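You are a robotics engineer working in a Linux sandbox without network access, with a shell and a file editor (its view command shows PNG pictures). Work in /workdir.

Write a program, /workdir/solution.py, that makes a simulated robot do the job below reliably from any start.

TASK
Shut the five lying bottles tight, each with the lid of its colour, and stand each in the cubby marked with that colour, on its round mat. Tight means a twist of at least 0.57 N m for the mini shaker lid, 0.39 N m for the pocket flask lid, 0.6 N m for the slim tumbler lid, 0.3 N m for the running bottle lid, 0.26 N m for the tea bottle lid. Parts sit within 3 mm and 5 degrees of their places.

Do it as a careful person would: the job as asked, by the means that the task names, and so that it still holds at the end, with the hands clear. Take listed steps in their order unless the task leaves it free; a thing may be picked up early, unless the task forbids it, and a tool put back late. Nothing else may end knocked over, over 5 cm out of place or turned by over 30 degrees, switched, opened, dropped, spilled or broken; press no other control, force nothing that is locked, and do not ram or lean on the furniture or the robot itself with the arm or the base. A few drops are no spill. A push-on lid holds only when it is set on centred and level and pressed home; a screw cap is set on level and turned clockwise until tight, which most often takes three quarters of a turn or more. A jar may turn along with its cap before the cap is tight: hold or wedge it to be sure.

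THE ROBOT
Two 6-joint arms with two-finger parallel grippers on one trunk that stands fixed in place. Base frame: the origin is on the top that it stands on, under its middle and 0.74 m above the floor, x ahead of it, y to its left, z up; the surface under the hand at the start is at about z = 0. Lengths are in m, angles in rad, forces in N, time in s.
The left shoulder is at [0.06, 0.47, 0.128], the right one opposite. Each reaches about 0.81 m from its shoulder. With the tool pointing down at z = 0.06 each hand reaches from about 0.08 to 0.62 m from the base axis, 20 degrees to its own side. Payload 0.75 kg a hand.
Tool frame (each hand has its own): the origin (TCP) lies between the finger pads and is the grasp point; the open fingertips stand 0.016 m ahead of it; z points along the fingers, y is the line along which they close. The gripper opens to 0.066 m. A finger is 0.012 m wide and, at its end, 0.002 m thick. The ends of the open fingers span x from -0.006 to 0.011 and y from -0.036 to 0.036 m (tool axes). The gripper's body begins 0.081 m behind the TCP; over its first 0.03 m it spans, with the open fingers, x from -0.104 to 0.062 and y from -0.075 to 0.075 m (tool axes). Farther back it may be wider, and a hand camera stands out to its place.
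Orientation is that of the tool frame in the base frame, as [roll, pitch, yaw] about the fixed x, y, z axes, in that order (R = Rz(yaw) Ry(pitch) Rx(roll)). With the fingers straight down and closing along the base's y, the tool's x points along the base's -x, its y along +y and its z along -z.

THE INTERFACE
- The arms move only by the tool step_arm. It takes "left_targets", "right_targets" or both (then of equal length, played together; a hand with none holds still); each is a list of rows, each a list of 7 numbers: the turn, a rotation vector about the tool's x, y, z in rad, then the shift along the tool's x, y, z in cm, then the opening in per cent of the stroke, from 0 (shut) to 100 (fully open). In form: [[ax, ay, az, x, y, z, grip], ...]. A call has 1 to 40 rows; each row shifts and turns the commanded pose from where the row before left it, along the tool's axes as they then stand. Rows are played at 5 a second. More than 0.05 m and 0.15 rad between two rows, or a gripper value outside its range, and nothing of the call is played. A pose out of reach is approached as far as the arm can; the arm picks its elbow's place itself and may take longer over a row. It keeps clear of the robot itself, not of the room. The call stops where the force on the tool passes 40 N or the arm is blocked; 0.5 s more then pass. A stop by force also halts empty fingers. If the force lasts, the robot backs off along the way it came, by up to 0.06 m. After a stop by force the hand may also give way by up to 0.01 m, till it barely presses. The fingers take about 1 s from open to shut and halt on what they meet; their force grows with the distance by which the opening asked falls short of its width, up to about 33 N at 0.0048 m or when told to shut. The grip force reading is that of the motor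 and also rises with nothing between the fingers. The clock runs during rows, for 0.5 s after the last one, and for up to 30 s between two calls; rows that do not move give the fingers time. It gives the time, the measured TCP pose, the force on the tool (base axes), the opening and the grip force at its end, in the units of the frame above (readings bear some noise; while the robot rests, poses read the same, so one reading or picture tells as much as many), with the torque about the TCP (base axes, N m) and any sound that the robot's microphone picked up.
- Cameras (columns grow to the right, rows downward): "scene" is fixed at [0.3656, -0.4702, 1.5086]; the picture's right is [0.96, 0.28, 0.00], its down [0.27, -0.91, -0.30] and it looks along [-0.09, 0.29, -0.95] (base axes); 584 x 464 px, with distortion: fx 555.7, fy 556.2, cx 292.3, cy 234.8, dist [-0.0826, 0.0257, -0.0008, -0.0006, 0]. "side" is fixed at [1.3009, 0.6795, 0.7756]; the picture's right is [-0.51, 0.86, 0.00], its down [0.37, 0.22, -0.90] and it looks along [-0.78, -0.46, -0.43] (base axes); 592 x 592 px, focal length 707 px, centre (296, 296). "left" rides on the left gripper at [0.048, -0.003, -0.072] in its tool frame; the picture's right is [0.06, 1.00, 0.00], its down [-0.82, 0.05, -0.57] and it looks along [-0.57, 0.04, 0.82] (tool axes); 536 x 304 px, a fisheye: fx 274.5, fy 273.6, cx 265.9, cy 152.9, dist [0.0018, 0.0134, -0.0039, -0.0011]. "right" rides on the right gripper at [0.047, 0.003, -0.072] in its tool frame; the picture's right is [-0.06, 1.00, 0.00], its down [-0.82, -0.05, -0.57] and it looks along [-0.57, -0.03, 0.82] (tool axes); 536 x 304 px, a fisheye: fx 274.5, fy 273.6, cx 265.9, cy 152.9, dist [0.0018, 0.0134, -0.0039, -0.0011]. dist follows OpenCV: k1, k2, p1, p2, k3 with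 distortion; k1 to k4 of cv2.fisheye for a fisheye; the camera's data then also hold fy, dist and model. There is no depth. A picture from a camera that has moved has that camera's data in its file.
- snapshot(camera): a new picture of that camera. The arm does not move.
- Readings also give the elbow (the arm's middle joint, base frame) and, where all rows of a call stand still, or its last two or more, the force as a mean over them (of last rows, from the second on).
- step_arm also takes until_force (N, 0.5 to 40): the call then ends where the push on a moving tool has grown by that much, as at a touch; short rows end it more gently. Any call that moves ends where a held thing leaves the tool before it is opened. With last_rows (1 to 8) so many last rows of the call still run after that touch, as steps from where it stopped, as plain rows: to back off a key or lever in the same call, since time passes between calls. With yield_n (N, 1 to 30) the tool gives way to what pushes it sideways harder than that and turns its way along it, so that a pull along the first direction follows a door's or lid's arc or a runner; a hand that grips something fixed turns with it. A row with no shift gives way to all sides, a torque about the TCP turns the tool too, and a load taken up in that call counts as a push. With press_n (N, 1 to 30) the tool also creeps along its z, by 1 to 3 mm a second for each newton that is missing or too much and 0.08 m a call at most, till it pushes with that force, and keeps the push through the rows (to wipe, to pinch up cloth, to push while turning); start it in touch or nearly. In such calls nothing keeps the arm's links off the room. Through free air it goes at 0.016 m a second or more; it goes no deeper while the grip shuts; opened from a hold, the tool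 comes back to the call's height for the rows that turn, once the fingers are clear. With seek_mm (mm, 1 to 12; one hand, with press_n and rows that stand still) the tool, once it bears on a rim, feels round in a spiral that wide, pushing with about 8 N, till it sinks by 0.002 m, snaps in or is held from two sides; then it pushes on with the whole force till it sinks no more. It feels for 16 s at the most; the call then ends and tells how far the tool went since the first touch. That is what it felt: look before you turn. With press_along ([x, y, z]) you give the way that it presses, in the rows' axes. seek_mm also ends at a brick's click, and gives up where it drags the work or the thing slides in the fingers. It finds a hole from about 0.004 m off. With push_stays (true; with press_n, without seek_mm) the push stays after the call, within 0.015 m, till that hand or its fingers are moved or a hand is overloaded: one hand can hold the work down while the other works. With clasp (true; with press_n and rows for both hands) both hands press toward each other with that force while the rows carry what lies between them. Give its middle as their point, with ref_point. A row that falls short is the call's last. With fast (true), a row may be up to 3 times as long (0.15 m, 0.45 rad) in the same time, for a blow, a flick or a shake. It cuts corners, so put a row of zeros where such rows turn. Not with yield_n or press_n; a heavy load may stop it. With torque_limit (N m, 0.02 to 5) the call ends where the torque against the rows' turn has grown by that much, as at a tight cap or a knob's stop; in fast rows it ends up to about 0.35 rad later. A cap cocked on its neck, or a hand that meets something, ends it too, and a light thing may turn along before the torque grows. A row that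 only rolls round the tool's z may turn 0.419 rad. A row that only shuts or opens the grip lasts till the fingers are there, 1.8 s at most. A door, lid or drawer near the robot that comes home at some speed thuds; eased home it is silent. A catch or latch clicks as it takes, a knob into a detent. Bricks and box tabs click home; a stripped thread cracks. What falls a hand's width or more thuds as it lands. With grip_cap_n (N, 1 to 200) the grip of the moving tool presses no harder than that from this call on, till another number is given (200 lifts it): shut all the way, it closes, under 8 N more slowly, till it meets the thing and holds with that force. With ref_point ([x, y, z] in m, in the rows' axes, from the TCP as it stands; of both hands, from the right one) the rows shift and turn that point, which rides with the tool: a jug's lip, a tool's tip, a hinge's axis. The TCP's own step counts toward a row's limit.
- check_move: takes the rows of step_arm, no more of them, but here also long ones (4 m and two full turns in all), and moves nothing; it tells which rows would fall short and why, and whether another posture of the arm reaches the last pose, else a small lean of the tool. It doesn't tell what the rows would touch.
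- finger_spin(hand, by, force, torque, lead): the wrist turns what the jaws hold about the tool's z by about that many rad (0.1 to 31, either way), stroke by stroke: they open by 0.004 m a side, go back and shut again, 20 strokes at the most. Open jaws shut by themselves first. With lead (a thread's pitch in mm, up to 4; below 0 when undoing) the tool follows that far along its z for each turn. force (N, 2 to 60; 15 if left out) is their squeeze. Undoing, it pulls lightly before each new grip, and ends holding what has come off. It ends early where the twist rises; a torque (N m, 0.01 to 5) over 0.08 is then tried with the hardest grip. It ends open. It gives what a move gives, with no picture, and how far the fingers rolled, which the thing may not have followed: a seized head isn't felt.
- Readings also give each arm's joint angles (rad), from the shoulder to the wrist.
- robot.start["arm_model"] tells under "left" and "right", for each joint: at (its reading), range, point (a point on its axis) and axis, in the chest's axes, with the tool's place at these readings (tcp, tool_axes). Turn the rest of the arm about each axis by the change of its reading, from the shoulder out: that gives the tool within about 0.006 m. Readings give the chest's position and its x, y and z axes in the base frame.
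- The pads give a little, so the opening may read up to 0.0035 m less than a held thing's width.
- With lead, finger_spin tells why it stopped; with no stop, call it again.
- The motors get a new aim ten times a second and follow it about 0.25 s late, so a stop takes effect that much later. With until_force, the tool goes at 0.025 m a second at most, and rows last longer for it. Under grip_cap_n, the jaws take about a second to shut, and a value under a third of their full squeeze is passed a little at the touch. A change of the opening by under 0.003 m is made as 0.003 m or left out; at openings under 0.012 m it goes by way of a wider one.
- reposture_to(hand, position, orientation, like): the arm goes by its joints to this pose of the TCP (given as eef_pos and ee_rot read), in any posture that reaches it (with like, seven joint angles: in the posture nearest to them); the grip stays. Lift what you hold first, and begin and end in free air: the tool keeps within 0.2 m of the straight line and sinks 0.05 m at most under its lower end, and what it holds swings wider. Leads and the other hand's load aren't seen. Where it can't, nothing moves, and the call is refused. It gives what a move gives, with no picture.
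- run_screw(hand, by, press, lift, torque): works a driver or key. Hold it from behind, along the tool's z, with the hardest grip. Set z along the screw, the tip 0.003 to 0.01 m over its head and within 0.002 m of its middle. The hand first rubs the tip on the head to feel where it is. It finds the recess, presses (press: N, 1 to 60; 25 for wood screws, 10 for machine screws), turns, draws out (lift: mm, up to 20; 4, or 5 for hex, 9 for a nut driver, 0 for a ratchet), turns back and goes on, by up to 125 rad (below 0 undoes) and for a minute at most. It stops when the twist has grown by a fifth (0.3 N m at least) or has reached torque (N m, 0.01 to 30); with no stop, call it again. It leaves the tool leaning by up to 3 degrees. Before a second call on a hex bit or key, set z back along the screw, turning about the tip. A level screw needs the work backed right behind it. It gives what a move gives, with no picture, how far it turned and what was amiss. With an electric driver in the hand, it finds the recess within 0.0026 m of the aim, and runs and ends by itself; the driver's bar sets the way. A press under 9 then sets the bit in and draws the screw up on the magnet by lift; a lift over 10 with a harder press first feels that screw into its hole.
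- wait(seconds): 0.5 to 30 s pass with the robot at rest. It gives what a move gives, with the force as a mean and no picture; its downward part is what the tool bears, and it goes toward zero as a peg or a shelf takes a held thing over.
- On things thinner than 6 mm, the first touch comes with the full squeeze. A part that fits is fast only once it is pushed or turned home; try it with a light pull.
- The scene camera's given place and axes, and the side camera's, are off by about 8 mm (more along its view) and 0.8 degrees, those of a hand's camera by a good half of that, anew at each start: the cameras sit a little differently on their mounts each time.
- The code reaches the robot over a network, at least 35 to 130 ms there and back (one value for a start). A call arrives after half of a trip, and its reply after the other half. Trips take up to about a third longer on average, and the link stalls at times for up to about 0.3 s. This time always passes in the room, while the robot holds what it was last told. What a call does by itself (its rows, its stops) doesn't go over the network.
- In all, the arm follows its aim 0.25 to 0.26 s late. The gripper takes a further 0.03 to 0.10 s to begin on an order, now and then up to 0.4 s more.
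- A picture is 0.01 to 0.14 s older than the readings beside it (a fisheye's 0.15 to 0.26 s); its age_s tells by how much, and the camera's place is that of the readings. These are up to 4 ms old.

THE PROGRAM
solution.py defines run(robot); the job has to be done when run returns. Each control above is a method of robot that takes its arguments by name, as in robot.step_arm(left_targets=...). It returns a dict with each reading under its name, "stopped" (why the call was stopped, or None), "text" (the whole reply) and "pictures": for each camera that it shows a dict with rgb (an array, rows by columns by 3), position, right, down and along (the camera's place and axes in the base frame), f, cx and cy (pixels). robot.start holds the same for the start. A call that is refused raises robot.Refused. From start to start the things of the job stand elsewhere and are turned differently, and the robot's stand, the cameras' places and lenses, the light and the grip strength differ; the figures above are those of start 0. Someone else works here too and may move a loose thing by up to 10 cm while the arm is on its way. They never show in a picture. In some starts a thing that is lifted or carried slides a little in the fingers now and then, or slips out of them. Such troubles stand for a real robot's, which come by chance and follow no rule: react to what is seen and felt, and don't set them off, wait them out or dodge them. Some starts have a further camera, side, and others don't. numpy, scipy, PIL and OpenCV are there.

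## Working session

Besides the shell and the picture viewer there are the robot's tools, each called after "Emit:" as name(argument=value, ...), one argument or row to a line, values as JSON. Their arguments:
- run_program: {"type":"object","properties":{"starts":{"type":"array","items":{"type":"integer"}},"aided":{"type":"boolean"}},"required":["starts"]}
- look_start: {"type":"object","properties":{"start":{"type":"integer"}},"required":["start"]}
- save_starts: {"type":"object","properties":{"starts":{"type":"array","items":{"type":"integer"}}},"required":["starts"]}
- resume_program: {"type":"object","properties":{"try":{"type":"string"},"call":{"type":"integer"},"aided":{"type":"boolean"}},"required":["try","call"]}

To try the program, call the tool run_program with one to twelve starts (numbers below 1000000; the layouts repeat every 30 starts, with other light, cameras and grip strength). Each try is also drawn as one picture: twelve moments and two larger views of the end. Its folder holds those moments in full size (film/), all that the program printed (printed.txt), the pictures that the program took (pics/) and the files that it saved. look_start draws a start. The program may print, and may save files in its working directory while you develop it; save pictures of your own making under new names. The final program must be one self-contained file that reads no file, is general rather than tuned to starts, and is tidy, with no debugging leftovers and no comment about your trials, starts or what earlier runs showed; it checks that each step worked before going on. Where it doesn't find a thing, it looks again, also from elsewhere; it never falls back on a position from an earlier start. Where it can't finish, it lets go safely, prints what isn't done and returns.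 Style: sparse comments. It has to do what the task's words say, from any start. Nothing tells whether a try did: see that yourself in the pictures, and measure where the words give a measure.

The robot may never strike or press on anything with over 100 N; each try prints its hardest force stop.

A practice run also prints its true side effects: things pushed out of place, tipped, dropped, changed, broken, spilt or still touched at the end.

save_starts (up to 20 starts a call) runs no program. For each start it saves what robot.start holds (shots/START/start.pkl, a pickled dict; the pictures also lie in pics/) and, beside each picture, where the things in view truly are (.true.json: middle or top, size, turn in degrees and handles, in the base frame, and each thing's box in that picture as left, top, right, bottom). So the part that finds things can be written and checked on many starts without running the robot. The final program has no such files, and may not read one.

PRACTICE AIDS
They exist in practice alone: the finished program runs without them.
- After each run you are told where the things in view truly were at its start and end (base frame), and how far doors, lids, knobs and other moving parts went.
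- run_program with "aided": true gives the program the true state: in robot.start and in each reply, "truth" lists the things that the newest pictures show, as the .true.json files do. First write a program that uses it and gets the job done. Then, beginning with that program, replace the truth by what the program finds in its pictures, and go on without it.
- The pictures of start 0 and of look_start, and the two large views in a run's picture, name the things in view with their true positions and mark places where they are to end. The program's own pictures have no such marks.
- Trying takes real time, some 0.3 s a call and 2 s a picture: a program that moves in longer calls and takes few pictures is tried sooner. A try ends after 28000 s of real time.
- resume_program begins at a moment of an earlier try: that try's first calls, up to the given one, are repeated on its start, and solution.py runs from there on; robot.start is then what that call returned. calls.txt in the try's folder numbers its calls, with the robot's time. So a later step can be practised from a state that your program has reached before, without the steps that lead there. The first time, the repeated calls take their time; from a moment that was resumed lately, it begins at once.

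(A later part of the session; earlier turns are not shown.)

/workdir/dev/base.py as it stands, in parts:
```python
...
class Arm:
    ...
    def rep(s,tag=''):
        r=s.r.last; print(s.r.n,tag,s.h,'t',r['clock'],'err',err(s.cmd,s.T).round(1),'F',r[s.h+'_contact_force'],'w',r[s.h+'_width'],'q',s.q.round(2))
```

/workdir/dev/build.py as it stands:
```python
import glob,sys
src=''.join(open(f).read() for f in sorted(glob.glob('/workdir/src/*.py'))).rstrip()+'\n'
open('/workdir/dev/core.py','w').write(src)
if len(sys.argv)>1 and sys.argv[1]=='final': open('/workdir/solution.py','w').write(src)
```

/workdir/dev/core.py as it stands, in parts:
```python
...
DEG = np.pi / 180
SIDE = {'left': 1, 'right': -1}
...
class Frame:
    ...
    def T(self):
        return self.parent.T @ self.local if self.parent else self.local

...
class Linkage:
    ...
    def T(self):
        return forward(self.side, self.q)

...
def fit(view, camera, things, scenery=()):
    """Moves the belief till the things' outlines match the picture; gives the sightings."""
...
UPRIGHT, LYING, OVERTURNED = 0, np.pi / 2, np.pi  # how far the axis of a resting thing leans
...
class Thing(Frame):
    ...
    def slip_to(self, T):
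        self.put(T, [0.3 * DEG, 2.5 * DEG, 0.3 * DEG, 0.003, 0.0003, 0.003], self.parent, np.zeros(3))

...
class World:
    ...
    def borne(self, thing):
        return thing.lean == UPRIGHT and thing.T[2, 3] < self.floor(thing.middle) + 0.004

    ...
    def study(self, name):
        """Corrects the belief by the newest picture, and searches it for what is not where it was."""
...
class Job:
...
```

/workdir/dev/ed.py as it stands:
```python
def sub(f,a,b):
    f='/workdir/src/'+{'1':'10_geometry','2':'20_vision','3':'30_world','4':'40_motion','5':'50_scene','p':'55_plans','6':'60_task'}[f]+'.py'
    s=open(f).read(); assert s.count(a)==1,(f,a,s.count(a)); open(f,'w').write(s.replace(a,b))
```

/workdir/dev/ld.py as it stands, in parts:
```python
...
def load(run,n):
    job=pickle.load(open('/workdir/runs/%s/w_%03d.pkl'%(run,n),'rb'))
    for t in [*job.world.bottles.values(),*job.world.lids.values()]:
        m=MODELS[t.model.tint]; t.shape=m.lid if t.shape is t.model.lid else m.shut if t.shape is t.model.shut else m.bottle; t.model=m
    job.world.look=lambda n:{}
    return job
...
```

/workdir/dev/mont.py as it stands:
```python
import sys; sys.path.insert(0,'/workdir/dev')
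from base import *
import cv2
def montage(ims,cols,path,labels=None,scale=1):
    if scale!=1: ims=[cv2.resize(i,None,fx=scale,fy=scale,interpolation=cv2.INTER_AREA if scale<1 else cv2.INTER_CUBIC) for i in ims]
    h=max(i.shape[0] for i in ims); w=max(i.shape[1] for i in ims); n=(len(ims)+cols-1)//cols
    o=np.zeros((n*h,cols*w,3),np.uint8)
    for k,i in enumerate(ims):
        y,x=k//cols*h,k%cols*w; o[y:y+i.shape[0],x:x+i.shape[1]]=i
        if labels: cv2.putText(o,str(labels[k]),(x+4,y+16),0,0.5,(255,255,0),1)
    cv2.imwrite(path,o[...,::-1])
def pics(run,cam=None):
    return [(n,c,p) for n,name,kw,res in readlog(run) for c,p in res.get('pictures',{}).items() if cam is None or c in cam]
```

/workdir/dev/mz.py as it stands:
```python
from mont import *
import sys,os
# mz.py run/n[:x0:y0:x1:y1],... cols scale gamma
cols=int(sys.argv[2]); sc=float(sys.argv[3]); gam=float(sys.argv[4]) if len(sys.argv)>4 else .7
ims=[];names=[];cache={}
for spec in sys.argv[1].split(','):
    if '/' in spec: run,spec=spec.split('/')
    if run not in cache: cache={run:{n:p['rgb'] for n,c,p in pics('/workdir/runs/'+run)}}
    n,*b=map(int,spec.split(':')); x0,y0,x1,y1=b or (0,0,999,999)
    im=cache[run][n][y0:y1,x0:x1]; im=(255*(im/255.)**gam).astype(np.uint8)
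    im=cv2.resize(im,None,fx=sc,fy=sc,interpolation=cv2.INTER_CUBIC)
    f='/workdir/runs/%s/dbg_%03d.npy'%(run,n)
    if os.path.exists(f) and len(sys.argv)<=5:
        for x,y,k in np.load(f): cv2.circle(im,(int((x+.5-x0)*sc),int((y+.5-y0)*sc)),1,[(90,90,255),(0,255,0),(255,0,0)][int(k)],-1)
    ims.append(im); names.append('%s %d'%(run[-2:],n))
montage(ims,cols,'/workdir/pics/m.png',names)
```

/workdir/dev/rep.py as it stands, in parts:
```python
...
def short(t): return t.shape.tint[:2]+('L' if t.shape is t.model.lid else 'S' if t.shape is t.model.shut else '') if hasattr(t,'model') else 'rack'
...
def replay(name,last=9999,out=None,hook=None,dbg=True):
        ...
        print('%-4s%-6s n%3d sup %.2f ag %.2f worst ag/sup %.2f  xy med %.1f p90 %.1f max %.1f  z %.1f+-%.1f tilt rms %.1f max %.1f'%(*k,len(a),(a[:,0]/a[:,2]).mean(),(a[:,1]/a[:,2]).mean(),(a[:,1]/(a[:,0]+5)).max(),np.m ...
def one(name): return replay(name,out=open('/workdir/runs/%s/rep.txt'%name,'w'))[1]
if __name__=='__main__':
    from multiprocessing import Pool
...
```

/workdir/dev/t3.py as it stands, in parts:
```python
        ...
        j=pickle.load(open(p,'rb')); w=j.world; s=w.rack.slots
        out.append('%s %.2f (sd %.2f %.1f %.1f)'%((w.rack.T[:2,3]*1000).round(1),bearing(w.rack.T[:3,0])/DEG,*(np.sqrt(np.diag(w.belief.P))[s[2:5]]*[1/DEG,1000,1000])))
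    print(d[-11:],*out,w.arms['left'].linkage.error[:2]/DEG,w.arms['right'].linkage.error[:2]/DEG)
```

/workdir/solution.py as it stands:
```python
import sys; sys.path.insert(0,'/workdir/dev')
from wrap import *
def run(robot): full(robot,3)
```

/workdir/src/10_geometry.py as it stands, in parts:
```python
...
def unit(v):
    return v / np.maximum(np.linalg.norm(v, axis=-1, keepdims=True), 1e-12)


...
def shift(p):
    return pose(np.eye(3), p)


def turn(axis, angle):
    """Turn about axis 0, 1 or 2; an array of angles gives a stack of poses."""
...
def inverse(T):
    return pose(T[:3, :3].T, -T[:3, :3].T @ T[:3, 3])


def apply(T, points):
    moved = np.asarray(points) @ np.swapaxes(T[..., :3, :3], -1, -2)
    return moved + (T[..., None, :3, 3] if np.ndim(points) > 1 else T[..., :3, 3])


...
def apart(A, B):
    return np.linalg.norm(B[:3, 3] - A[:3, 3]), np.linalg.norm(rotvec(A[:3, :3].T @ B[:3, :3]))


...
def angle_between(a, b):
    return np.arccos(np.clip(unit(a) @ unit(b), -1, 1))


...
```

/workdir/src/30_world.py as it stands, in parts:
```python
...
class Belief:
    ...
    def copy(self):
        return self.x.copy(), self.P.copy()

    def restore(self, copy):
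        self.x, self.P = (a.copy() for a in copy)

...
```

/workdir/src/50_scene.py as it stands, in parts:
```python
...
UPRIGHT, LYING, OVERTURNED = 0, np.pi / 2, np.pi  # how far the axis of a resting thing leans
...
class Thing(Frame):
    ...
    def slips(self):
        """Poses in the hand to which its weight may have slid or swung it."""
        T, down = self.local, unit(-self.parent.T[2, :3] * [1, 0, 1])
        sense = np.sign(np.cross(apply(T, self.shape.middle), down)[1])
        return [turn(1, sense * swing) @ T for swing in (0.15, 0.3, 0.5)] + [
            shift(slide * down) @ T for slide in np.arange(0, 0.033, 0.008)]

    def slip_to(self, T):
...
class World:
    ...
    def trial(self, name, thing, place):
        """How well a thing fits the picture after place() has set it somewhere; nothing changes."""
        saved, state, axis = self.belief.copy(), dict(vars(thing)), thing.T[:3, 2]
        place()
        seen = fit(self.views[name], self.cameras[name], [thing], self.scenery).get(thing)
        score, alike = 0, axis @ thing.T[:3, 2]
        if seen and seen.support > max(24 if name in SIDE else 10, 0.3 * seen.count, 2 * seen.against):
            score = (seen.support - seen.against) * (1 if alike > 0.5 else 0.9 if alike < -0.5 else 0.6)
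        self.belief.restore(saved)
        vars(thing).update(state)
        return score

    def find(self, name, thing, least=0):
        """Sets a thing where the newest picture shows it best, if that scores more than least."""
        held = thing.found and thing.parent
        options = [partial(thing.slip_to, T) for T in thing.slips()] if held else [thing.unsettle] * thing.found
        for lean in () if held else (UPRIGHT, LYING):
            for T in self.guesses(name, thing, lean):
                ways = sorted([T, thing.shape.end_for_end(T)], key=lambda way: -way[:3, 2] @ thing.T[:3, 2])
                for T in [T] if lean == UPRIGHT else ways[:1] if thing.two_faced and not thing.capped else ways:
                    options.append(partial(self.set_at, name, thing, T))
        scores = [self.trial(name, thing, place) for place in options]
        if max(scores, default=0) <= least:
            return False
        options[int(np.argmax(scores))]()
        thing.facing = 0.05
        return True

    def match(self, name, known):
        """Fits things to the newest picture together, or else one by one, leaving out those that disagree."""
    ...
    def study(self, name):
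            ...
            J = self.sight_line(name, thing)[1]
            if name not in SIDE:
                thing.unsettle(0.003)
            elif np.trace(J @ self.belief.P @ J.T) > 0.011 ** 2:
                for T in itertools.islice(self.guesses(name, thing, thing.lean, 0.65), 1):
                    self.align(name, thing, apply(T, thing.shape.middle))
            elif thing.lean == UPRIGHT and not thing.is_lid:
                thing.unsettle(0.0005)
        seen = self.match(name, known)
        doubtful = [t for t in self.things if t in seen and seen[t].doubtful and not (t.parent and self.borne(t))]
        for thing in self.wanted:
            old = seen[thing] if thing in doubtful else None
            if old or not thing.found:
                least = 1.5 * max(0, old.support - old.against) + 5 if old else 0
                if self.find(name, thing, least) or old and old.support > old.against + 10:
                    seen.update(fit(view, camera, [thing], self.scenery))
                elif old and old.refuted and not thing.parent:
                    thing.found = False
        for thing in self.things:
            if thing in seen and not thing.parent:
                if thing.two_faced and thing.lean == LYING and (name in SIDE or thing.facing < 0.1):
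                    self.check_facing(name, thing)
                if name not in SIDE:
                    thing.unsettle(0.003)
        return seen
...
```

View /workdir/pics/m.png

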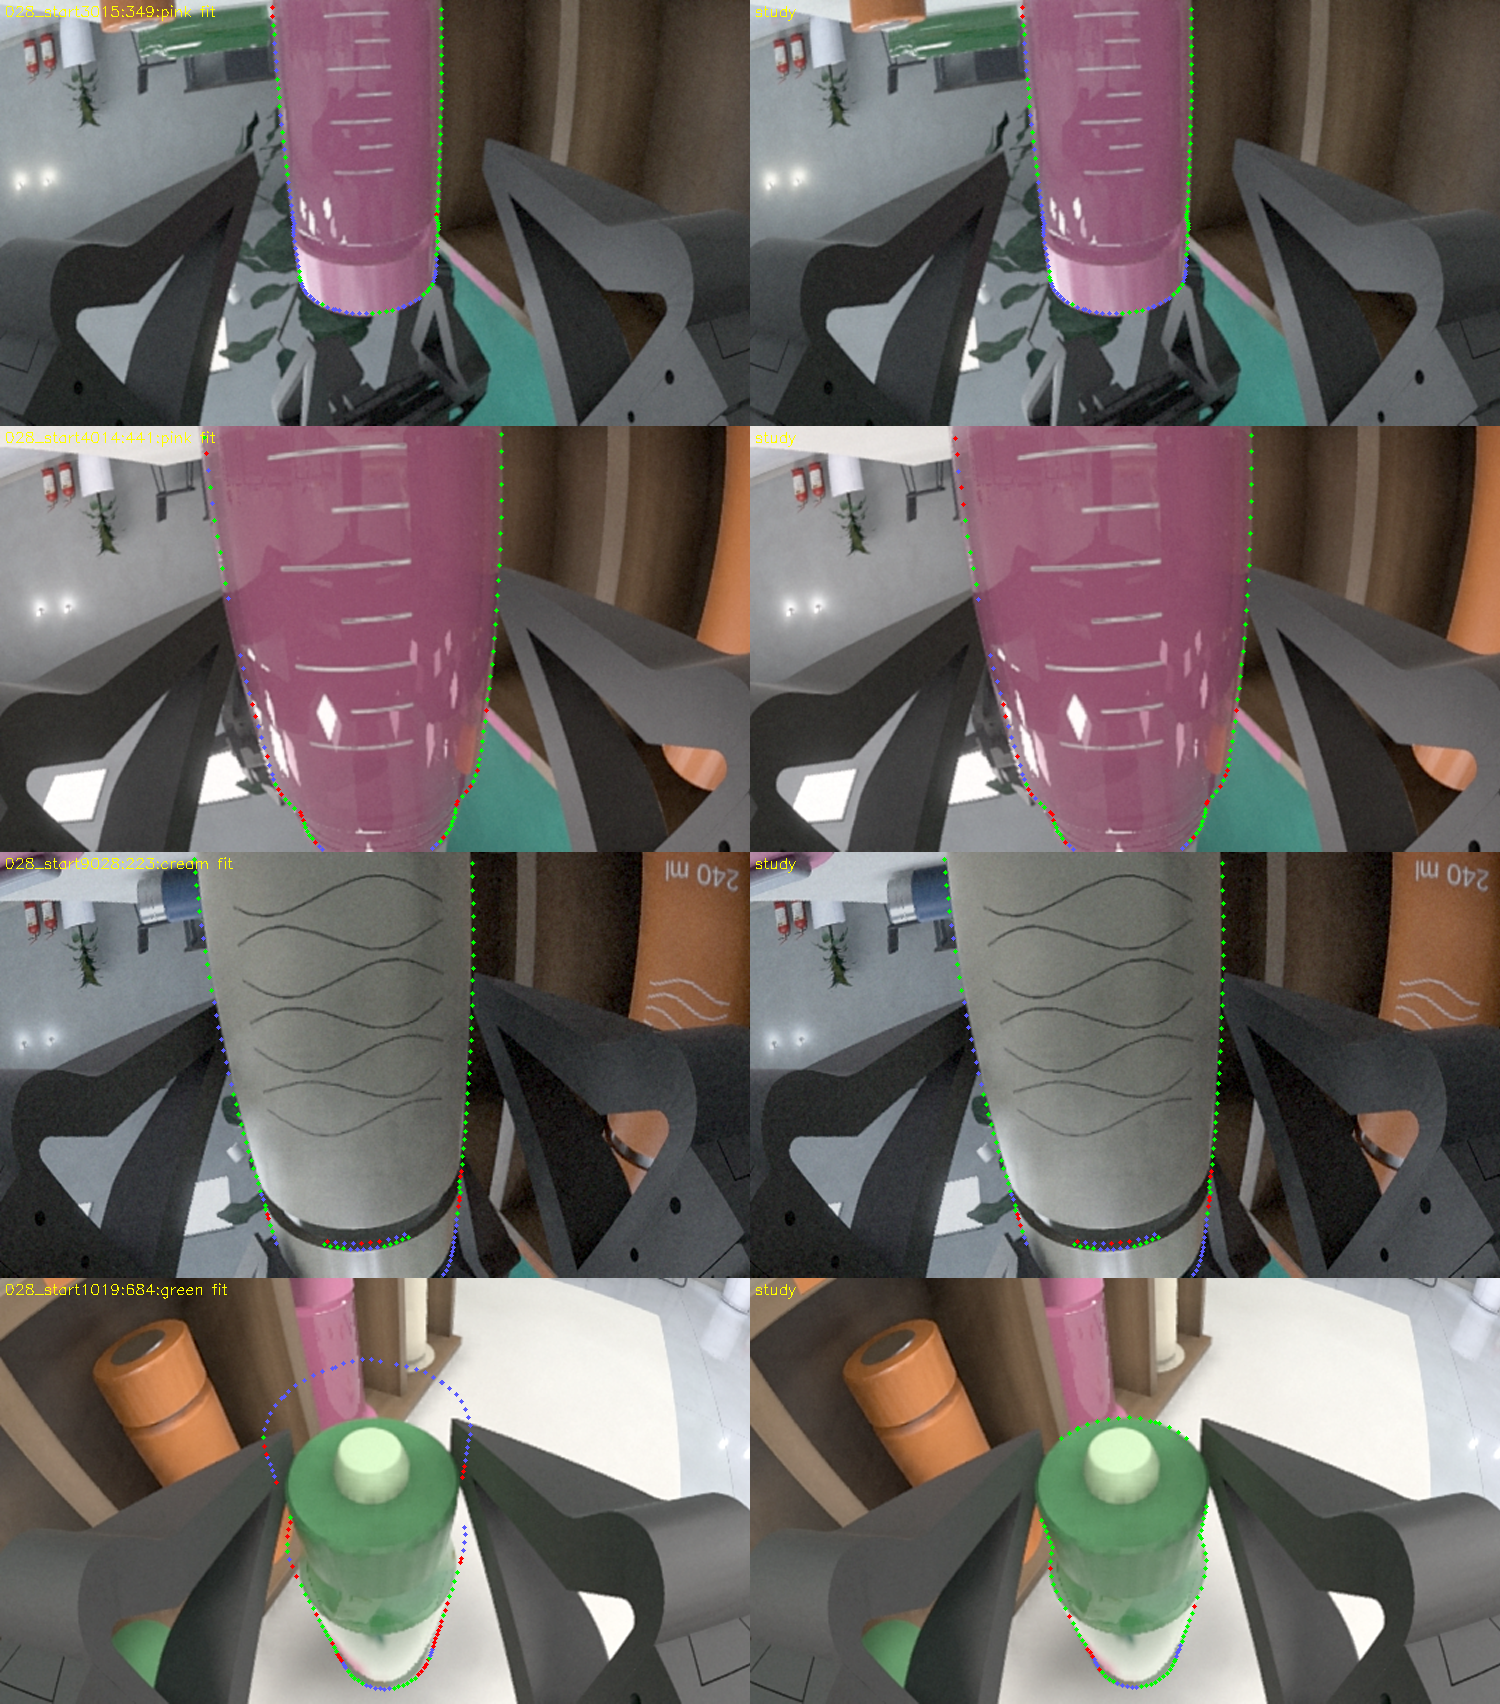

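```bash
cd /workdir/dev; R=028_start1019,028_start4014,028_start9028,028_start3015,028_start2021,028_start5023; OMP_NUM_THREADS=1 python3 rep.py $R | cut -c1-125
```

```text
blS cubby  n 13 sup 0.93 ag 0.02 worst ag/sup 0.05  xy med 0.6 p90 1.6 max 1.7  z 0.2+-0.0 tilt rms 0.0 max 0.0
crS cubby  n 18 sup 0.98 ag 0.00 worst ag/sup 0.02  xy med 0.7 p90 1.2 max 1.5  z -0.3+-0.0 tilt rms 0.0 max 0.0
grS cubby  n 16 sup 0.77 ag 0.01 worst ag/sup 0.03  xy med 0.5 p90 0.8 max 0.9  z 0.0+-0.0 tilt rms 0.0 max 0.0
orS cubby  n 19 sup 0.91 ag 0.04 worst ag/sup 0.11  xy med 0.7 p90 0.9 max 1.1  z 0.0+-0.0 tilt rms 0.0 max 0.0
piS cubby  n 12 sup 0.91 ag 0.00 worst ag/sup 0.02  xy med 0.5 p90 0.9 max 1.6  z -0.5+-0.0 tilt rms 0.0 max 0.0
bl  hand   n 18 sup 0.72 ag 0.01 worst ag/sup 0.34  xy med 0.8 p90 1.5 max 2.3  z 0.4+-0.6 tilt rms 0.8 max 2.8
blL hand   n 24 sup 0.83 ag 0.01 worst ag/sup 0.02  xy med 0.9 p90 1.7 max 1.9  z 0.1+-0.5 tilt rms 0.7 max 1.4
blS hand   n 46 sup 0.89 ag 0.02 worst ag/sup 0.07  xy med 0.7 p90 1.3 max 1.9  z 0.7+-0.6 tilt rms 0.4 max 0.8
cr  hand   n 19 sup 0.66 ag 0.05 worst ag/sup 0.19  xy med 0.7 p90 1.2 max 1.4  z -0.0+-0.5 tilt rms 0.5 max 0.7
crL hand   n 24 sup 0.69 ag 0.03 worst ag/sup 0.08  xy med 0.8 p90 1.1 max 2.0  z -1.1+-0.6 tilt rms 0.7 max 1.8
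crS hand   n 40 sup 0.90 ag 0.00 worst ag/sup 0.06  xy med 1.0 p90 1.6 max 2.3  z -0.1+-0.7 tilt rms 0.4 max 0.7
gr  hand   n 15 sup 0.67 ag 0.04 worst ag/sup 0.17  xy med 1.2 p90 2.9 max 3.0  z 0.3+-1.3 tilt rms 0.7 max 1.5
grL hand   n 33 sup 0.75 ag 0.03 worst ag/sup 0.12  xy med 1.1 p90 2.1 max 2.7  z 0.1+-0.9 tilt rms 0.6 max 2.1
grS hand   n 37 sup 0.75 ag 0.03 worst ag/sup 0.12  xy med 0.9 p90 1.7 max 4.5  z 0.1+-0.8 tilt rms 0.9 max 4.2
or  hand   n 23 sup 0.72 ag 0.02 worst ag/sup 0.15  xy med 0.7 p90 1.7 max 2.2  z 0.7+-0.7 tilt rms 0.5 max 0.8
orL hand   n 24 sup 0.90 ag 0.01 worst ag/sup 0.04  xy med 1.2 p90 1.7 max 2.7  z 0.0+-0.7 tilt rms 0.7 max 1.4
orS hand   n 40 sup 0.90 ag 0.03 worst ag/sup 0.13  xy med 0.7 p90 1.4 max 1.8  z -0.0+-1.0 tilt rms 0.5 max 0.8
pi  hand   n 17 sup 0.65 ag 0.06 worst ag/sup 0.26  xy med 1.5 p90 1.9 max 2.3  z -0.9+-1.0 tilt rms 0.7 max 1.6
piL hand   n 41 sup 0.74 ag 0.05 worst ag/sup 1.74  xy med 0.7 p90 1.4 max 2.0  z -0.6+-0.8 tilt rms 0.5 max 1.1
piS hand   n 31 sup 0.81 ag 0.05 worst ag/sup 0.22  xy med 0.7 p90 1.1 max 1.3  z -0.2+-0.7 tilt rms 0.4 max 0.7
bl  lying  n 62 sup 0.91 ag 0.03 worst ag/sup 0.21  xy med 0.8 p90 1.8 max 2.2  z -0.1+-0.0 tilt rms 0.0 max 0.0
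cr  lying  n 90 sup 0.75 ag 0.02 worst ag/sup 0.44  xy med 1.0 p90 1.6 max 2.3  z 0.5+-0.0 tilt rms 0.0 max 0.0
gr  lying  n 74 sup 0.90 ag 0.03 worst ag/sup 0.36  xy med 1.5 p90 3.0 max 5.8  z -0.6+-0.0 tilt rms 0.0 max 0.0
grS lying  n  2 sup 0.00 ag 0.15 worst ag/sup 2.00  xy med 400.1 p90 501.9 max 527.4  z 484.5+-245.5 tilt rms 156.8 max 166.0
or  lying  n 56 sup 0.88 ag 0.01 worst ag/sup 0.28  xy med 1.0 p90 2.0 max 3.3  z -0.1+-0.0 tilt rms 0.0 max 0.0
pi  lying  n 64 sup 0.82 ag 0.04 worst ag/sup 0.36  xy med 1.3 p90 2.7 max 9.5  z -0.3+-0.0 tilt rms 0.0 max 0.0
bl  table  n  6 sup 0.87 ag 0.02 worst ag/sup 0.05  xy med 1.0 p90 1.8 max 1.9  z 0.1+-0.0 tilt rms 0.0 max 0.0
blL table  n 42 sup 0.92 ag 0.01 worst ag/sup 0.16  xy med 0.7 p90 1.3 max 1.9  z 0.2+-0.0 tilt rms 0.0 max 0.0
blS table  n 30 sup 0.89 ag 0.02 worst ag/sup 0.13  xy med 0.7 p90 1.5 max 1.8  z 0.1+-0.0 tilt rms 0.0 max 0.0
cr  table  n  6 sup 0.71 ag 0.09 worst ag/sup 0.17  xy med 0.8 p90 1.5 max 1.6  z -0.3+-0.0 tilt rms 0.0 max 0.0
crL table  n 25 sup 0.78 ag 0.02 worst ag/sup 0.10  xy med 0.8 p90 1.8 max 2.1  z -0.5+-0.0 tilt rms 0.0 max 0.0
crS table  n 32 sup 0.77 ag 0.04 worst ag/sup 0.29  xy med 1.0 p90 1.9 max 2.7  z -0.3+-0.0 tilt rms 0.0 max 0.0
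gr  table  n  6 sup 0.64 ag 0.07 worst ag/sup 0.16  xy med 1.8 p90 2.7 max 2.8  z -0.0+-0.0 tilt rms 0.4 max 1.0
grL table  n 40 sup 0.84 ag 0.01 worst ag/sup 0.14  xy med 1.4 p90 2.7 max 3.2  z -0.7+-0.0 tilt rms 0.0 max 0.0
grS table  n 24 sup 0.73 ag 0.04 worst ag/sup 0.14  xy med 0.6 p90 1.4 max 2.0  z -0.0+-0.0 tilt rms 0.0 max 0.0
or  table  n  6 sup 0.75 ag 0.01 worst ag/sup 0.02  xy med 1.1 p90 1.6 max 1.9  z 0.0+-0.0 tilt rms 0.0 max 0.0
orL table  n 59 sup 0.89 ag 0.01 worst ag/sup 0.10  xy med 1.0 p90 1.8 max 2.0  z 0.2+-0.0 tilt rms 0.0 max 0.0
orS table  n 24 sup 0.81 ag 0.04 worst ag/sup 0.34  xy med 0.9 p90 2.7 max 5.3  z 0.0+-0.0 tilt rms 0.0 max 0.0
pi  table  n 18 sup 0.68 ag 0.06 worst ag/sup 0.42  xy med 1.5 p90 2.0 max 2.4  z -0.5+-0.0 tilt rms 0.0 max 0.0
piL table  n 63 sup 0.84 ag 0.02 worst ag/sup 0.30  xy med 0.7 p90 1.9 max 2.5  z -0.5+-0.0 tilt rms 0.0 max 0.0
piS table  n 27 sup 0.73 ag 0.05 worst ag/sup 2.32  xy med 1.0 p90 1.5 max 2.8  z -0.5+-0.0 tilt rms 0.0 max 0.0
t 116.63543176651001
```

```bash
cd /workdir/dev; cat > v2.py <<'E'
from rep import *
import copy
def one(run):
    out=[]
    def hook(n,name,w,truth):
        if name not in SIDE: return
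        t=w.arms[name].load
        if not t or w.borne(t): return
        def go(change):
            saved=w.belief.copy(); st=[(x,dict(vars(x))) for x in [*w.bottles.values(),*w.lids.values()]]
            t.rest=change@t.rest; S=w.study(name).get(t); L=t.local
            w.belief.restore(saved)
            for x,d in st: vars(x).update(d)
            return L,S
        L0,S0=go(np.eye(4)); down=unit(-t.parent.T[2,:3]*[1,0,1]); sense=np.sign(np.cross(apply(t.local,t.shape.middle),down)[1]); res=[]
        for ch in [shift(-s*down) for s in (.004,.008,.013,.019)]+[turn(1,-sense*a*DEG) for a in (6,14)]:
            L,S=go(ch); foot=np.linalg.norm((L-L0)[:3,3])*1000; res.append(foot)
        out.append((short(t),'lying' if t.lean==LYING else 'up',res,run,n))
    replay(run,9999,None,hook,False); return out
if __name__=='__main__':
    from multiprocessing import Pool
    out=sum(Pool(2).map(one,sys.argv[1].split(','),1),[]); pickle.dump(out,open('/tmp/v2.pkl','wb')); G=collections.defaultdict(list)
    for a,b,res,*_ in out: G[a[2:],b,a[:2]].append(res)
    for k in sorted(G): a=np.array(G[k]); print(k,len(a),'med',np.median(a,0),'max',a.max(0))
E
time OMP_NUM_THREADS=1 python3 v2.py 028_start1015,028_start6017
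```

```text
('', 'lying', 'bl') 2 med [1.6 1.9 1.8 1.5 2.  1.5] max [1.6 1.9 2.4 1.6 2.1 1.5]
('', 'lying', 'cr') 2 med [1.5 0.6 0.3 0.4 1.3 0.2] max [1.5 1.2 0.4 0.7 1.4 0.3]
('', 'lying', 'gr') 2 med [1.5 3.2 0.9 0.8 2.3 0.6] max [1.9 4.  1.4 1.4 3.1 0.6]
('', 'lying', 'or') 2 med [1.4 0.9 1.  1.2 2.4 0.3] max [1.6 0.9 1.4 1.2 3.3 0.6]
('', 'lying', 'pi') 2 med [1.5 1.8 3.  2.  4.1 5.7] max [1.5 2.8 3.2 3.2 4.1 8. ]
('', 'up', 'bl') 2 med [ 4.4  7.9 13.1 19.1  8.9  0.8] max [ 4.5  8.  13.1 19.1  9.1  1.3]
('', 'up', 'cr') 2 med [ 2.2  4.5  7.1 10.   4.   2.7] max [ 3.5  8.  13.2 19.2  7.6  4.6]
('', 'up', 'gr') 2 med [ 3.6  7.8 12.9 10.3  1.9  1.6] max [ 3.7  7.9 13.1 18.8  2.8  2.1]
('', 'up', 'or') 2 med [ 2.3  4.2  7.  10.1  5.3  1. ] max [ 3.6  7.9 13.1 19.1  9.4  1.2]
('', 'up', 'pi') 2 med [ 3.7  7.9 13.3 19.4  3.9  2.8] max [ 3.8  7.9 13.4 19.4  6.   3.6]
('L', 'up', 'bl') 8 med [0.5 0.4 0.4 0.3 2.5 0.4] max [0.6 1.3 0.5 0.6 2.7 0.8]
('L', 'up', 'cr') 8 med [0.4 0.4 0.8 0.6 0.8 1.2] max [2.1 1.6 2.2 1.3 2.2 4.3]
('L', 'up', 'gr') 12 med [0.5 1.1 0.3 0.7 1.5 0.4] max [2.3 4.  1.8 1.3 2.2 3.3]
('L', 'up', 'or') 8 med [0.6 0.6 0.4 0.3 1.9 1.1] max [4.1 1.3 2.2 0.6 2.6 6.2]
('L', 'up', 'pi') 8 med [1.5 1.4 1.3 1.  1.7 2.4] max [2.1 2.3 2.7 2.1 1.9 4.7]
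('S', 'up', 'bl') 12 med [ 3.5  8.  12.9 18.9 13.4  0.2] max [ 4.   8.5 15.6 21.  15.7 14. ]
('S', 'up', 'cr') 11 med [ 3.4  8.3 13.2 19.1  2.   0.9] max [ 7.6  9.9 13.9 19.7 14.1 31. ]
('S', 'up', 'gr') 19 med [ 2.1  8.1 12.9 18.9 14.7 32.3] max [ 4.2  8.5 13.7 19.6 18.8 37.4]
('S', 'up', 'or') 17 med [ 3.5  7.6 13.  18.8 13.1  4.3] max [ 4.   8.5 13.7 19.7 15.6 41.7]
('S', 'up', 'pi') 14 med [ 3.7  8.1 13.  19.  12.5 35.6] max [ 4.2  8.5 13.9 19.4 15.4 36.7]
real	4m4.297s
user	7m32.373s
sys	0m1.391s
```

```bash
cd /workdir/dev; python3 - <<'E'
from ed import sub
sub('5','''        """How well a thing fits the picture after place() has set it somewhere; nothing changes."""
        saved, state, axis = self.belief.copy(), dict(vars(thing)), thing.T[:3, 2]
        place()
        seen = fit(self.views[name], self.cameras[name], [thing], self.scenery).get(thing)
        score, alike = 0, axis @ thing.T[:3, 2]
        if seen and seen.support > max(24 if name in SIDE else 10, 0.3 * seen.count, 2 * seen.against):
            score = (seen.support - seen.against) * (1 if alike > 0.5 else 0.9 if alike < -0.5 else 0.6)
        self.belief.restore(saved)
        vars(thing).update(state)
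        return score
''','''        """How a thing fits the picture once place() has set it, and how far that turns it; nothing changes."""
        saved, state, axis = self.belief.copy(), dict(vars(thing)), thing.T[:3, 2]
        place()
        seen = fit(self.views[name], self.cameras[name], [thing], self.scenery).get(thing)
        turned = angle_between(axis, thing.T[:3, 2])
        self.belief.restore(saved)
        vars(thing).update(state)
        return seen, turned

    def check_slip(self, name, thing):
        """Takes a held thing to have slid or swung if the picture fits that clearly better."""
        options = [lambda: None] + [partial(thing.slip_to, T) for T in thing.slips()]
        trials = [self.trial(name, thing, place) for place in options]
        merits = [1.5 * seen.support - seen.against - seen.count / 2 - 20 * turned if seen else 0 for seen, turned in trials]
        merits[0] = max(merits[0], 0) * 1.1 + 10
        options[int(np.argmax(merits))]()
''')
sub('5','''        held = thing.found and thing.parent
        options = [partial(thing.slip_to, T) for T in thing.slips()] if held else [thing.unsettle] * thing.found
        for lean in () if held else (UPRIGHT, LYING):
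''','''        options, scores = [thing.unsettle] * thing.found, []
        for lean in (UPRIGHT, LYING):
''')
sub('5','''        scores = [self.trial(name, thing, place) for place in options]
        if max(scores''','''        for seen, turned in (self.trial(name, thing, place) for place in options):
            good = seen and seen.support > max(24 if name in SIDE else 10, 0.3 * seen.count, 2 * seen.against)
            scores.append((seen.support - seen.against) * (1 if turned < 1 else 0.9 if turned > 2 else 0.6) if good else 0)
        if max(scores''')
sub('5','''        seen = self.match(name, known)
        doubtful = [t for t in self.things if t in seen and seen[t].doubtful and not (t.parent and self.borne(t))]
''','''        load = name in SIDE and self.arms[name].load
        if load and not self.borne(load):
            self.check_slip(name, load)
        seen = self.match(name, known)
        doubtful = [t for t in loose if t in seen and seen[t].doubtful]
''')
sub('5','''                elif old and old.refuted and not thing.parent:''','''                elif old and old.refuted:''')
sub('5','''        """Poses in the hand to which its weight may have slid or swung it."""
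        T, down = self.local, unit(-self.parent.T[2, :3] * [1, 0, 1])
        sense = np.sign(np.cross(apply(T, self.shape.middle), down)[1])
        return [turn(1, sense * swing) @ T for swing in (0.15, 0.3, 0.5)] + [
            shift(slide * down) @ T for slide in np.arange(0, 0.033, 0.008)]
''','''        """Poses in the hand to which it may have slid or swung."""
        T, down = self.local, unit(-self.parent.T[2, :3] * [1, 0, 1])
        slides = [shift(slide * down) @ T for slide in np.arange(0, 0.03, 0.007)]
        return slides + [turn(1, swing) @ T for swing in (-0.45, -0.28, -0.12, 0.12, 0.28, 0.45)]
''')
E
grep -n "found = False\|lid.found\|\.parent" ../src/50_scene.py ../src/60_task.py; python3 build.py;  time OMP_NUM_THREADS=1 python3 v2.py 028_start1015,028_start6017
```

```text
../src/50_scene.py:53:        T, down = self.local, unit(-self.parent.T[2, :3] * [1, 0, 1])
../src/50_scene.py:58:        self.put(T, [0.3 * DEG, 2.5 * DEG, 0.3 * DEG, 0.003, 0.0003, 0.003], self.parent, np.zeros(3))
../src/50_scene.py:62:        if self.parent:
../src/50_scene.py:113:        tool, lean, axis = thing.parent, thing.lean, thing.T[:3, 2]
../src/50_scene.py:287:        loose = [t for t in self.things if not t.parent and not t.shelved]
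../src/50_scene.py:310:                    thing.found = False
../src/50_scene.py:312:            if thing in seen and not thing.parent:
../src/60_task.py:78:        thing.found = bool(thing.parent)
../src/60_task.py:244:                arm.load, bottle.shape, lid.found = None, bottle.model.shut, False
Still running in the background as job /tmp/bash_jobs.1000/ee9faa6ac580 (pid 9257).
```

```bash
tail -22 /tmp/bash_jobs.1000/ee9faa6ac580/stdout; cat /tmp/bash_jobs.1000/ee9faa6ac580/stderr
```

```text
../src/60_task.py:78:        thing.found = bool(thing.parent)
../src/60_task.py:244:                arm.load, bottle.shape, lid.found = None, bottle.model.shut, False
('', 'lying', 'bl') 2 med [1.6 1.5 1.7 1.3 2.  1.5] max [1.6 1.5 1.8 2.  2.1 1.6]
('', 'lying', 'cr') 2 med [1.5 0.8 0.8 0.7 1.3 0.3] max [1.5 1.5 1.1 0.9 1.4 0.6]
('', 'lying', 'gr') 2 med [1.7 1.2 1.5 1.2 1.  0.5] max [2.3 1.2 1.9 1.8 1.3 0.5]
('', 'lying', 'or') 2 med [1.4 0.5 1.3 1.  2.4 0.3] max [1.6 0.9 1.4 1.4 3.3 0.6]
('', 'lying', 'pi') 2 med [5.8 2.4 3.1 2.8 7.  6.8] max [10.2  3.2  3.8  3.2  9.8  9.8]
('', 'up', 'bl') 2 med [1.2 1.6 1.2 1.1 1.1 0.4] max [1.4 1.7 1.4 1.5 1.8 0.4]
('', 'up', 'cr') 2 med [2.2 1.  1.8 0.7 3.  2.4] max [3.5 1.  2.7 0.9 5.  4.5]
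('', 'up', 'gr') 2 med [0.8 0.6 0.5 0.4 0.6 1.2] max [1.3 0.8 0.7 0.6 1.  1.3]
('', 'up', 'or') 2 med [0.6 0.5 1.  0.6 0.4 0.4] max [0.7 0.6 1.  1.  0.7 0.8]
('', 'up', 'pi') 2 med [3.7 4.1 4.4 3.1 4.2 4.1] max [3.8 6.  6.4 4.  5.9 6. ]
('L', 'up', 'bl') 8 med [0.4 0.4 0.4 0.2 0.3 0.4] max [0.6 1.3 0.5 0.6 0.5 0.8]
('L', 'up', 'cr') 8 med [0.4 0.5 1.  0.5 0.8 0.7] max [2.1 4.2 2.3 2.6 3.7 4.1]
('L', 'up', 'gr') 12 med [0.6 1.1 1.  0.4 0.4 0.4] max [2.  3.2 2.3 2.9 0.9 2.7]
('L', 'up', 'or') 8 med [0.6 0.6 0.8 0.5 0.4 0.7] max [1.  1.3 2.2 0.9 1.1 1.2]
('L', 'up', 'pi') 8 med [0.7 1.3 1.8 0.6 0.5 0.5] max [2.5 2.1 2.5 1.8 2.5 0.9]
('S', 'up', 'bl') 12 med [0.4 0.6 0.4 0.2 0.3 0.3] max [ 3.6  7.6 12.6 18.6  0.8  2.3]
('S', 'up', 'cr') 11 med [0.9 0.7 0.5 0.5 0.9 0.9] max [ 3.4  2.6  1.8  1.3 10.1  3.3]
('S', 'up', 'gr') 19 med [1.2 0.9 1.1 0.6 0.9 0.8] max [ 5.9  5.   5.5  5.7 12.7 15.4]
('S', 'up', 'or') 17 med [1.7 1.2 1.2 0.5 1.  0.5] max [ 4.   8.1 13.1 19.3 13.8  6.9]
('S', 'up', 'pi') 14 med [1.3 0.7 0.9 0.7 0.7 0.6] max [ 5.1  8.5 12.9 19.4 13.9  3.7]

real	11m7.329s
user	20m28.956s
sys	0m1.427s
```

```bash
cd /workdir/dev; python3 - <<'E'
import pickle,numpy as np
np.set_printoptions(precision=1,suppress=True)
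for a,b,res,run,n in pickle.load(open('/tmp/v2.pkl','rb')):
    if max(res)>5: print(a,b,run,n,np.array(res),[l.strip()[:90] for l in open('../runs/%s/debug.txt'%run) if l.startswith('%d look'%n)])
E
```

```text
pi up 028_start1015 49 [3.8 6.  6.4 4.  5.9 6. ] ['49 look right d0.9 pi*:36/0(4,1,-1|2d) bl:23/0(4,-5,-0) orL:8/0(4,-3,0)']
piS up 028_start1015 127 [ 5.1  8.2  0.7  0.8 13.2  0.9] ['127 look left d0.5 rack:41/0 piS*:41/1(4,-1,-1)']
piS up 028_start1015 131 [ 3.7  8.5 12.7 16.  11.9  3.7] ['131 look left d0.6 rack:44/0 piS*:35/0(4,-1,-1)']
orS up 028_start1015 370 [3.8 3.1 2.8 2.4 5.2 2.8] ['370 look right d0.4 rack:22/0 orS*:52/0(2,0,-3)']
orS up 028_start1015 388 [3.4 1.8 1.2 1.6 8.3 4.5] ['388 look right d0.3 rack:25/0 orS*:56/0(2,1,-1)']
orS up 028_start1015 397 [ 3.9  7.8 12.8 18.9  3.6  6.9] ['397 look right d0.3 rack:17/0 orS*:37/0(3,1,-2)']
orS up 028_start1015 400 [ 3.6  8.1 13.1 19.3  2.2  2.6] ['400 look right d0.1 rack:18/0 orS*:52/0(3,1,-3)']
orS up 028_start1015 403 [ 3.7  7.6 12.6 18.8  2.8  2. ] ['403 look right d0.1 rack:18/0 orS*:46/0(2,1,-2)']
orS up 028_start1015 410 [ 3.8  7.6 12.7 18.8  3.4  3.6] ['410 look right d0.2 rack:16/0 orS*:43/0(2,1,-2)']
blS up 028_start1015 517 [ 3.6  7.6 12.6 18.6  0.8  1.1] ['517 look right d0.3 rack:16/0 blS*:50/0(0,1,2)']
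pi lying 028_start6017 49 [10.2  3.2  3.8  3.2  9.8  9.8] ['49 look right d0.1 pi*:47/7(-1,1,-2|2d)']
piS up 028_start6017 125 [ 1.   8.2  1.1  1.2 13.9  3.1] ['125 look left d0.3 rack:43/0 piS*:40/0(7,-1,-1)']
piS up 028_start6017 141 [ 3.5  7.7 12.9 19.4  8.6  2.7] ['141 look left d0.3 rack:42/0 piS*:38/0(8,-0,-2)']
piS up 028_start6017 155 [2.7 8.2 1.3 1.1 2.1 2.6] ['155 look left d0.2 rack:44/0 piS*:45/0(7,1,-2)']
orS up 028_start6017 263 [ 3.8  1.4  1.5  0.5 13.8  0.4] ['263 look left d0.2 rack:27/0 orS*:60/3(7,0,-0)']
crS up 028_start6017 549 [ 2.4  1.   1.3  1.3 10.1  1.3] ['549 look left d0.3 rack:24/1 crS*:91/0(7,-1,-0)']
crS up 028_start6017 553 [3.4 2.6 1.8 1.2 9.2 3.3] ['553 look left d0.1 rack:24/2 crS*:85/0(6,0,-1)']
grS up 028_start6017 705 [5.9 5.  5.5 5.7 1.3 1.3] ['705 look right d0.6 rack:9/0 grS*:109/0(5,0,-0)']
grS up 028_start6017 735 [ 2.   1.5  1.7  0.9 12.7  0.5] ['735 look right d0.2 rack:13/0 grS*:57/4(3,-1,-1)']
grS up 028_start6017 741 [ 2.3  1.   2.5  1.  11.5 15.4] ['741 look right d0.1 rack:15/0 grS*:44/17(4,0,-1)']
grS up 028_start6017 763 [ 0.9  1.6  1.5  0.6 11.7 11.1] ['763 look right d0.2 rack:14/0 grS*:51/6(4,0,-1)']
```

```bash
cd /workdir/dev; cat > v3.py <<'E'
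from rep import *
import rep
def one(run):
    N=[0]; cs=World.check_slip; dev=[]; at=Job.attach
    def attach(j,arm,thing,grip,toward): at(j,arm,thing,grip,toward); thing.g=grip
    Job.attach=attach
    def check(w,name,t):
        r=t.rest; L=t.local; t0=time.time(); cs(w,name,t); dev.append((short(t),*apart(inverse(L),t.g),time.time()-t0,run,N[0]))
        if t.rest is not r:
            x=[w.trial(name,t,lambda:None)[0]]
            print(run,N[0],short(t),'slip',np.array(apart(inverse(L),inverse(t.local)))*[1000,1/DEG],'%d/%d of %d'%(x[0].support,x[0].against,x[0].count),flush=True)
    World.check_slip=check
    def hook(n,*a): N[0]=n
    rec=replay(run,9999,open('/workdir/runs/%s/rep.txt'%run,'w'),hook,True)[1]; World.check_slip=cs; Job.attach=at; return rec,dev
if __name__=='__main__':
    from multiprocessing import Pool
    out=Pool(2).map(one,sys.argv[1].split(','),1); rec=sum([o[0] for o in out],[]); dev=sum([o[1] for o in out],[]); pickle.dump((rec,dev),open('/tmp/v3.pkl','wb'))
    a=np.array([d[1:4] for d in dev])*[1000,1/DEG,1]; print(len(a),np.percentile(a,[50,90,99,100],0))
    for d in dev:
        if d[1]>.0035 or d[2]>3*DEG: print(d[0],'%.1f %.1f'%(d[1]*1000,d[2]/DEG),*d[4:])
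E
time OMP_NUM_THREADS=1 python3 v3.py $(cd ../runs; ls -d 028* | tr '\n' ',' | sed 's/,$//')
```

```text
028_start10022 119 blS slip [ 0.  25.8] 156/3 of 167
028_start10022 438 orS slip [0.  6.9] 49/0 of 54
028_start10022 500 pi slip [0.  6.9] 55/1 of 76
028_start1015 536 grL slip [ 0. 16.] 67/7 of 125
028_start1015 574 gr slip [0.  6.9] 84/1 of 100
028_start10022 707 grS slip [ 0.  25.8] 89/1 of 123
028_start10022 712 grS slip [0.  6.9] 72/0 of 109
028_start1017 283 crL slip [ 0.  25.8] 63/1 of 82
028_start1019 196 blL slip [14.  0.] 100/0 of 112
028_start1019 452 piL slip [ 0.  25.8] 80/5 of 116
028_start1019 612 gr slip [ 0.  25.8] 75/5 of 102
028_start1019 684 grS slip [14.  0.] 66/0 of 88
028_start2021 42 bl slip [0.  6.9] 67/1 of 78
028_start1019 695 grS slip [ 0. 16.] 66/0 of 94
028_start2021 354 pi slip [ 0. 16.] 50/0 of 74
028_start2021 626 gr slip [0.  6.9] 53/3 of 81
028_start3015 629 gr slip [ 0. 16.] 67/4 of 92
028_start3015 702 grS slip [0. 0.] 82/5 of 126
028_start5023 112 grS slip [ 0. 16.] 90/5 of 114
028_start5023 116 grS slip [14.  0.] 80/2 of 106
028_start4014 523 gr slip [0.  6.9] 61/1 of 102
028_start4014 542 grL slip [7. 0.] 49/0 of 59
028_start4014 592 grS slip [ 0.  25.8] 85/8 of 121
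028_start4014 662 pi slip [ 0.  25.8] 38/3 of 75
028_start5023 586 pi slip [ 0.  25.8] 73/3 of 90
028_start4014 756 pi slip [ 0. 16.] 53/2 of 78
028_start6017 191 or slip [0.  6.9] 60/0 of 72
028_start6017 729 grS slip [ 0.  25.8] 59/1 of 95
028_start6017 747 grS slip [ 0.  25.8] 67/0 of 95
028_start7010 685 grS slip [ 0. 16.] 64/1 of 88
028_start7010 696 grS slip [ 0.  25.8] 67/1 of 90
028_start6017 770 grS slip [0. 0.] 78/1 of 93
028_start6017 777 grS slip [ 0.  25.8] 82/0 of 97
Still running in the background as job /tmp/bash_jobs.1000/8d078a740ebf (pid 9340).
```

```bash
kill -- -$(cat /tmp/bash_jobs.1000/8d078a740ebf/pid); cd /workdir/dev; python3 - <<'E'
from ed import sub
sub('5','''        """How a thing fits the picture once place() has set it, and how far that turns it; nothing changes."""
        saved, state, axis = self.belief.copy(), dict(vars(thing)), thing.T[:3, 2]
        place()
        seen = fit(self.views[name], self.cameras[name], [thing], self.scenery).get(thing)
        turned = angle_between(axis, thing.T[:3, 2])
        self.belief.restore(saved)
        vars(thing).update(state)
        return seen, turned
''','''        """How a thing fits the picture once place() has set it, where, and how far turned; nothing changes."""
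        saved, state, axis = self.belief.copy(), dict(vars(thing)), thing.T[:3, 2]
        place()
        seen = fit(self.views[name], self.cameras[name], [thing], self.scenery).get(thing)
        result = seen, thing.local, angle_between(axis, thing.T[:3, 2])
        self.belief.restore(saved)
        vars(thing).update(state)
        return result
''')
sub('5','''        options = [lambda: None] + [partial(thing.slip_to, T) for T in thing.slips()]
        trials = [self.trial(name, thing, place) for place in options]
        merits = [1.5 * seen.support - seen.against - seen.count / 2 - 20 * turned if seen else 0 for seen, turned in trials]
        merits[0] = max(merits[0], 0) * 1.1 + 10
        options[int(np.argmax(merits))]()
''','''        def merit(seen, _, turned):
            return 1.5 * seen.support - seen.against - seen.count / 2 - 20 * turned if seen else 0

        def slipped(T):
            return self.trial(name, thing, partial(thing.slip_to, T))

        best = max(map(slipped, thing.slips()), key=lambda result: merit(*result))
        if merit(*slipped(best[1])) > 10 + 1.1 * max(0, merit(*self.trial(name, thing, lambda: None))):
            thing.slip_to(best[1])
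''')
sub('5','''        for seen, turned in (self.trial''','''        for seen, _, turned in (self.trial''')
E
python3 build.py; cat > /tmp/ed.txt <<'E'
E
sed -i 's/x=\[w.trial(name,t,lambda:None)\[0\]\]/x=[w.trial(name,t,lambda:None)[0]]/' v3.py;  time OMP_NUM_THREADS=1 python3 v3.py 028_start10022,028_start1019,028_start4014,028_start6017,028_start5023,028_start2021
```

```text
028_start10022 119 blS slip [0.6 2.1] 149/4 of 168
028_start1019 196 blL slip [2.7 2. ] 99/0 of 111
028_start10022 438 orS slip [1.5 2.6] 48/0 of 55
028_start10022 500 pi slip [5.  0.4] 53/0 of 75
028_start1019 612 gr slip [3.2 0.2] 73/6 of 102
028_start1019 684 grS slip [18.8  0.8] 66/0 of 89
028_start6017 191 or slip [4.2 4.5] 60/0 of 72
028_start4014 523 gr slip [2.  1.1] 56/3 of 100
028_start4014 662 pi slip [7.4 3.5] 36/3 of 72
028_start6017 747 grS slip [0.9 1.5] 56/4 of 92
028_start6017 770 grS slip [0.8 1.1] 81/1 of 94
028_start2021 42 bl slip [0.9 3.7] 66/2 of 77
028_start2021 354 pi slip [2.4 0.2] 49/2 of 72
028_start5023 586 pi slip [4.2 0.3] 69/2 of 90
028_start2021 626 gr slip [4.8 0.6] 54/7 of 83
419 [[ 0.8  0.4  1. ]
 [ 1.6  0.9  1.3]
 [ 2.9  1.7  1.5]
 [19.3  2.2  1.6]]
grS 18.9 1.1 028_start1019 689
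grS 19.3 1.2 028_start1019 695
real	5m48.435s
user	10m51.115s
sys	0m4.596s
```

```bash
cd /workdir/runs; for s in 10022:119 1019:196 10022:438 10022:500 1019:612 6017:191 4014:523 4014:662 2021:42 2021:354 5023:586 2021:626; do r=028_start${s%:*}; n=${s#*:}; echo "$s new: $(grep "^$n look" $r/rep.txt | grep -o '[a-zLS]*\*[^ ]*' | tr '\n' ' ')   old: $(grep "^$n look" $r/debug.txt | grep -o '[a-zLS]*\*[^ ]*'| tr '\n' ' ') $(grep "^$n look" /tmp/rep_old_$r.txt 2>/dev/null| grep -o '[a-zLS]*\*[^ ]*'| tr '\n' ' ')"; done; cd ../dev;  OMP_NUM_THREADS=1 python3 mz.py 028_start10022/500,028_start1019/612,028_start6017/191,028_start4014/662,028_start5023/586,028_start2021/626 2 1.4
```

```text
10022:119 new: blS*:149/4(-0,0,0)    old: blS*:161/5(8,-0,-0)  
1019:196 new: bl*:24/0(-1,-0,-0) blL*:97/0(-1,-0,0)    old: bl*:37/0(-1,-2,-1) blL*:106/1(-2,-1,1|2d)  bl*:37/0(-1,-1,-1) blL*:103/2(-1,-0,-0) 
10022:438 new: orS*:49/0(1,1,-2)    old: orS*:50/7(6,-0,-2)  
10022:500 new: pi*:52/0(0,-0,1)    old: pi*:53/0(5,-1,1)  
1019:612 new: gr*:73/6(-0,0,0)    old: gr*:64/13(-0,-2,2)  gr*:69/11(-0,-2,2) 
6017:191 new: or*:59/0(-0,-1,-4)    old: or*:59/0(2,7,-3|8d)  
4014:523 new: gr*:58/3(-2,1,2|2)    old: gr*:48/13(-3,-2,2)  gr*:49/13(-2,-2,2) 
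4014:662 new: pi*:36/3(-1,2,8|2)    old: pi*:33/10(-3,0,-2)  pi*:31/10(-1,2,-2) 
2021:42 new: bl*:65/2(-1,0,1) blL*:19/1(-0,1,1)    old: bl*:30/11(-10,-6,1|5d) blL*:18/1(-8,2,-0)  bl*:30/11(-0,-0,1|-3) blL*:18/1(0,1,0) 
2021:354 new: pi*:44/4(1,1,-1)    old: pi*:37/9(-9,4,-0)  pi*:36/9(0,2,-0) 
5023:586 new: pi*:69/3(0,0,-1)    old: pi*:50/4(-1,2,0)  pi*:51/3(0,2,0) 
2021:626 new: gr*:53/8(-0,-0,3|1) grL*:11/0(-0,0,-0)    old: gr*:62/8(-9,-1,2) grL*:10/0(-9,2,1)  gr*:54/3(0,-1,3) grL*:10/0(-0,0,-0) 
```

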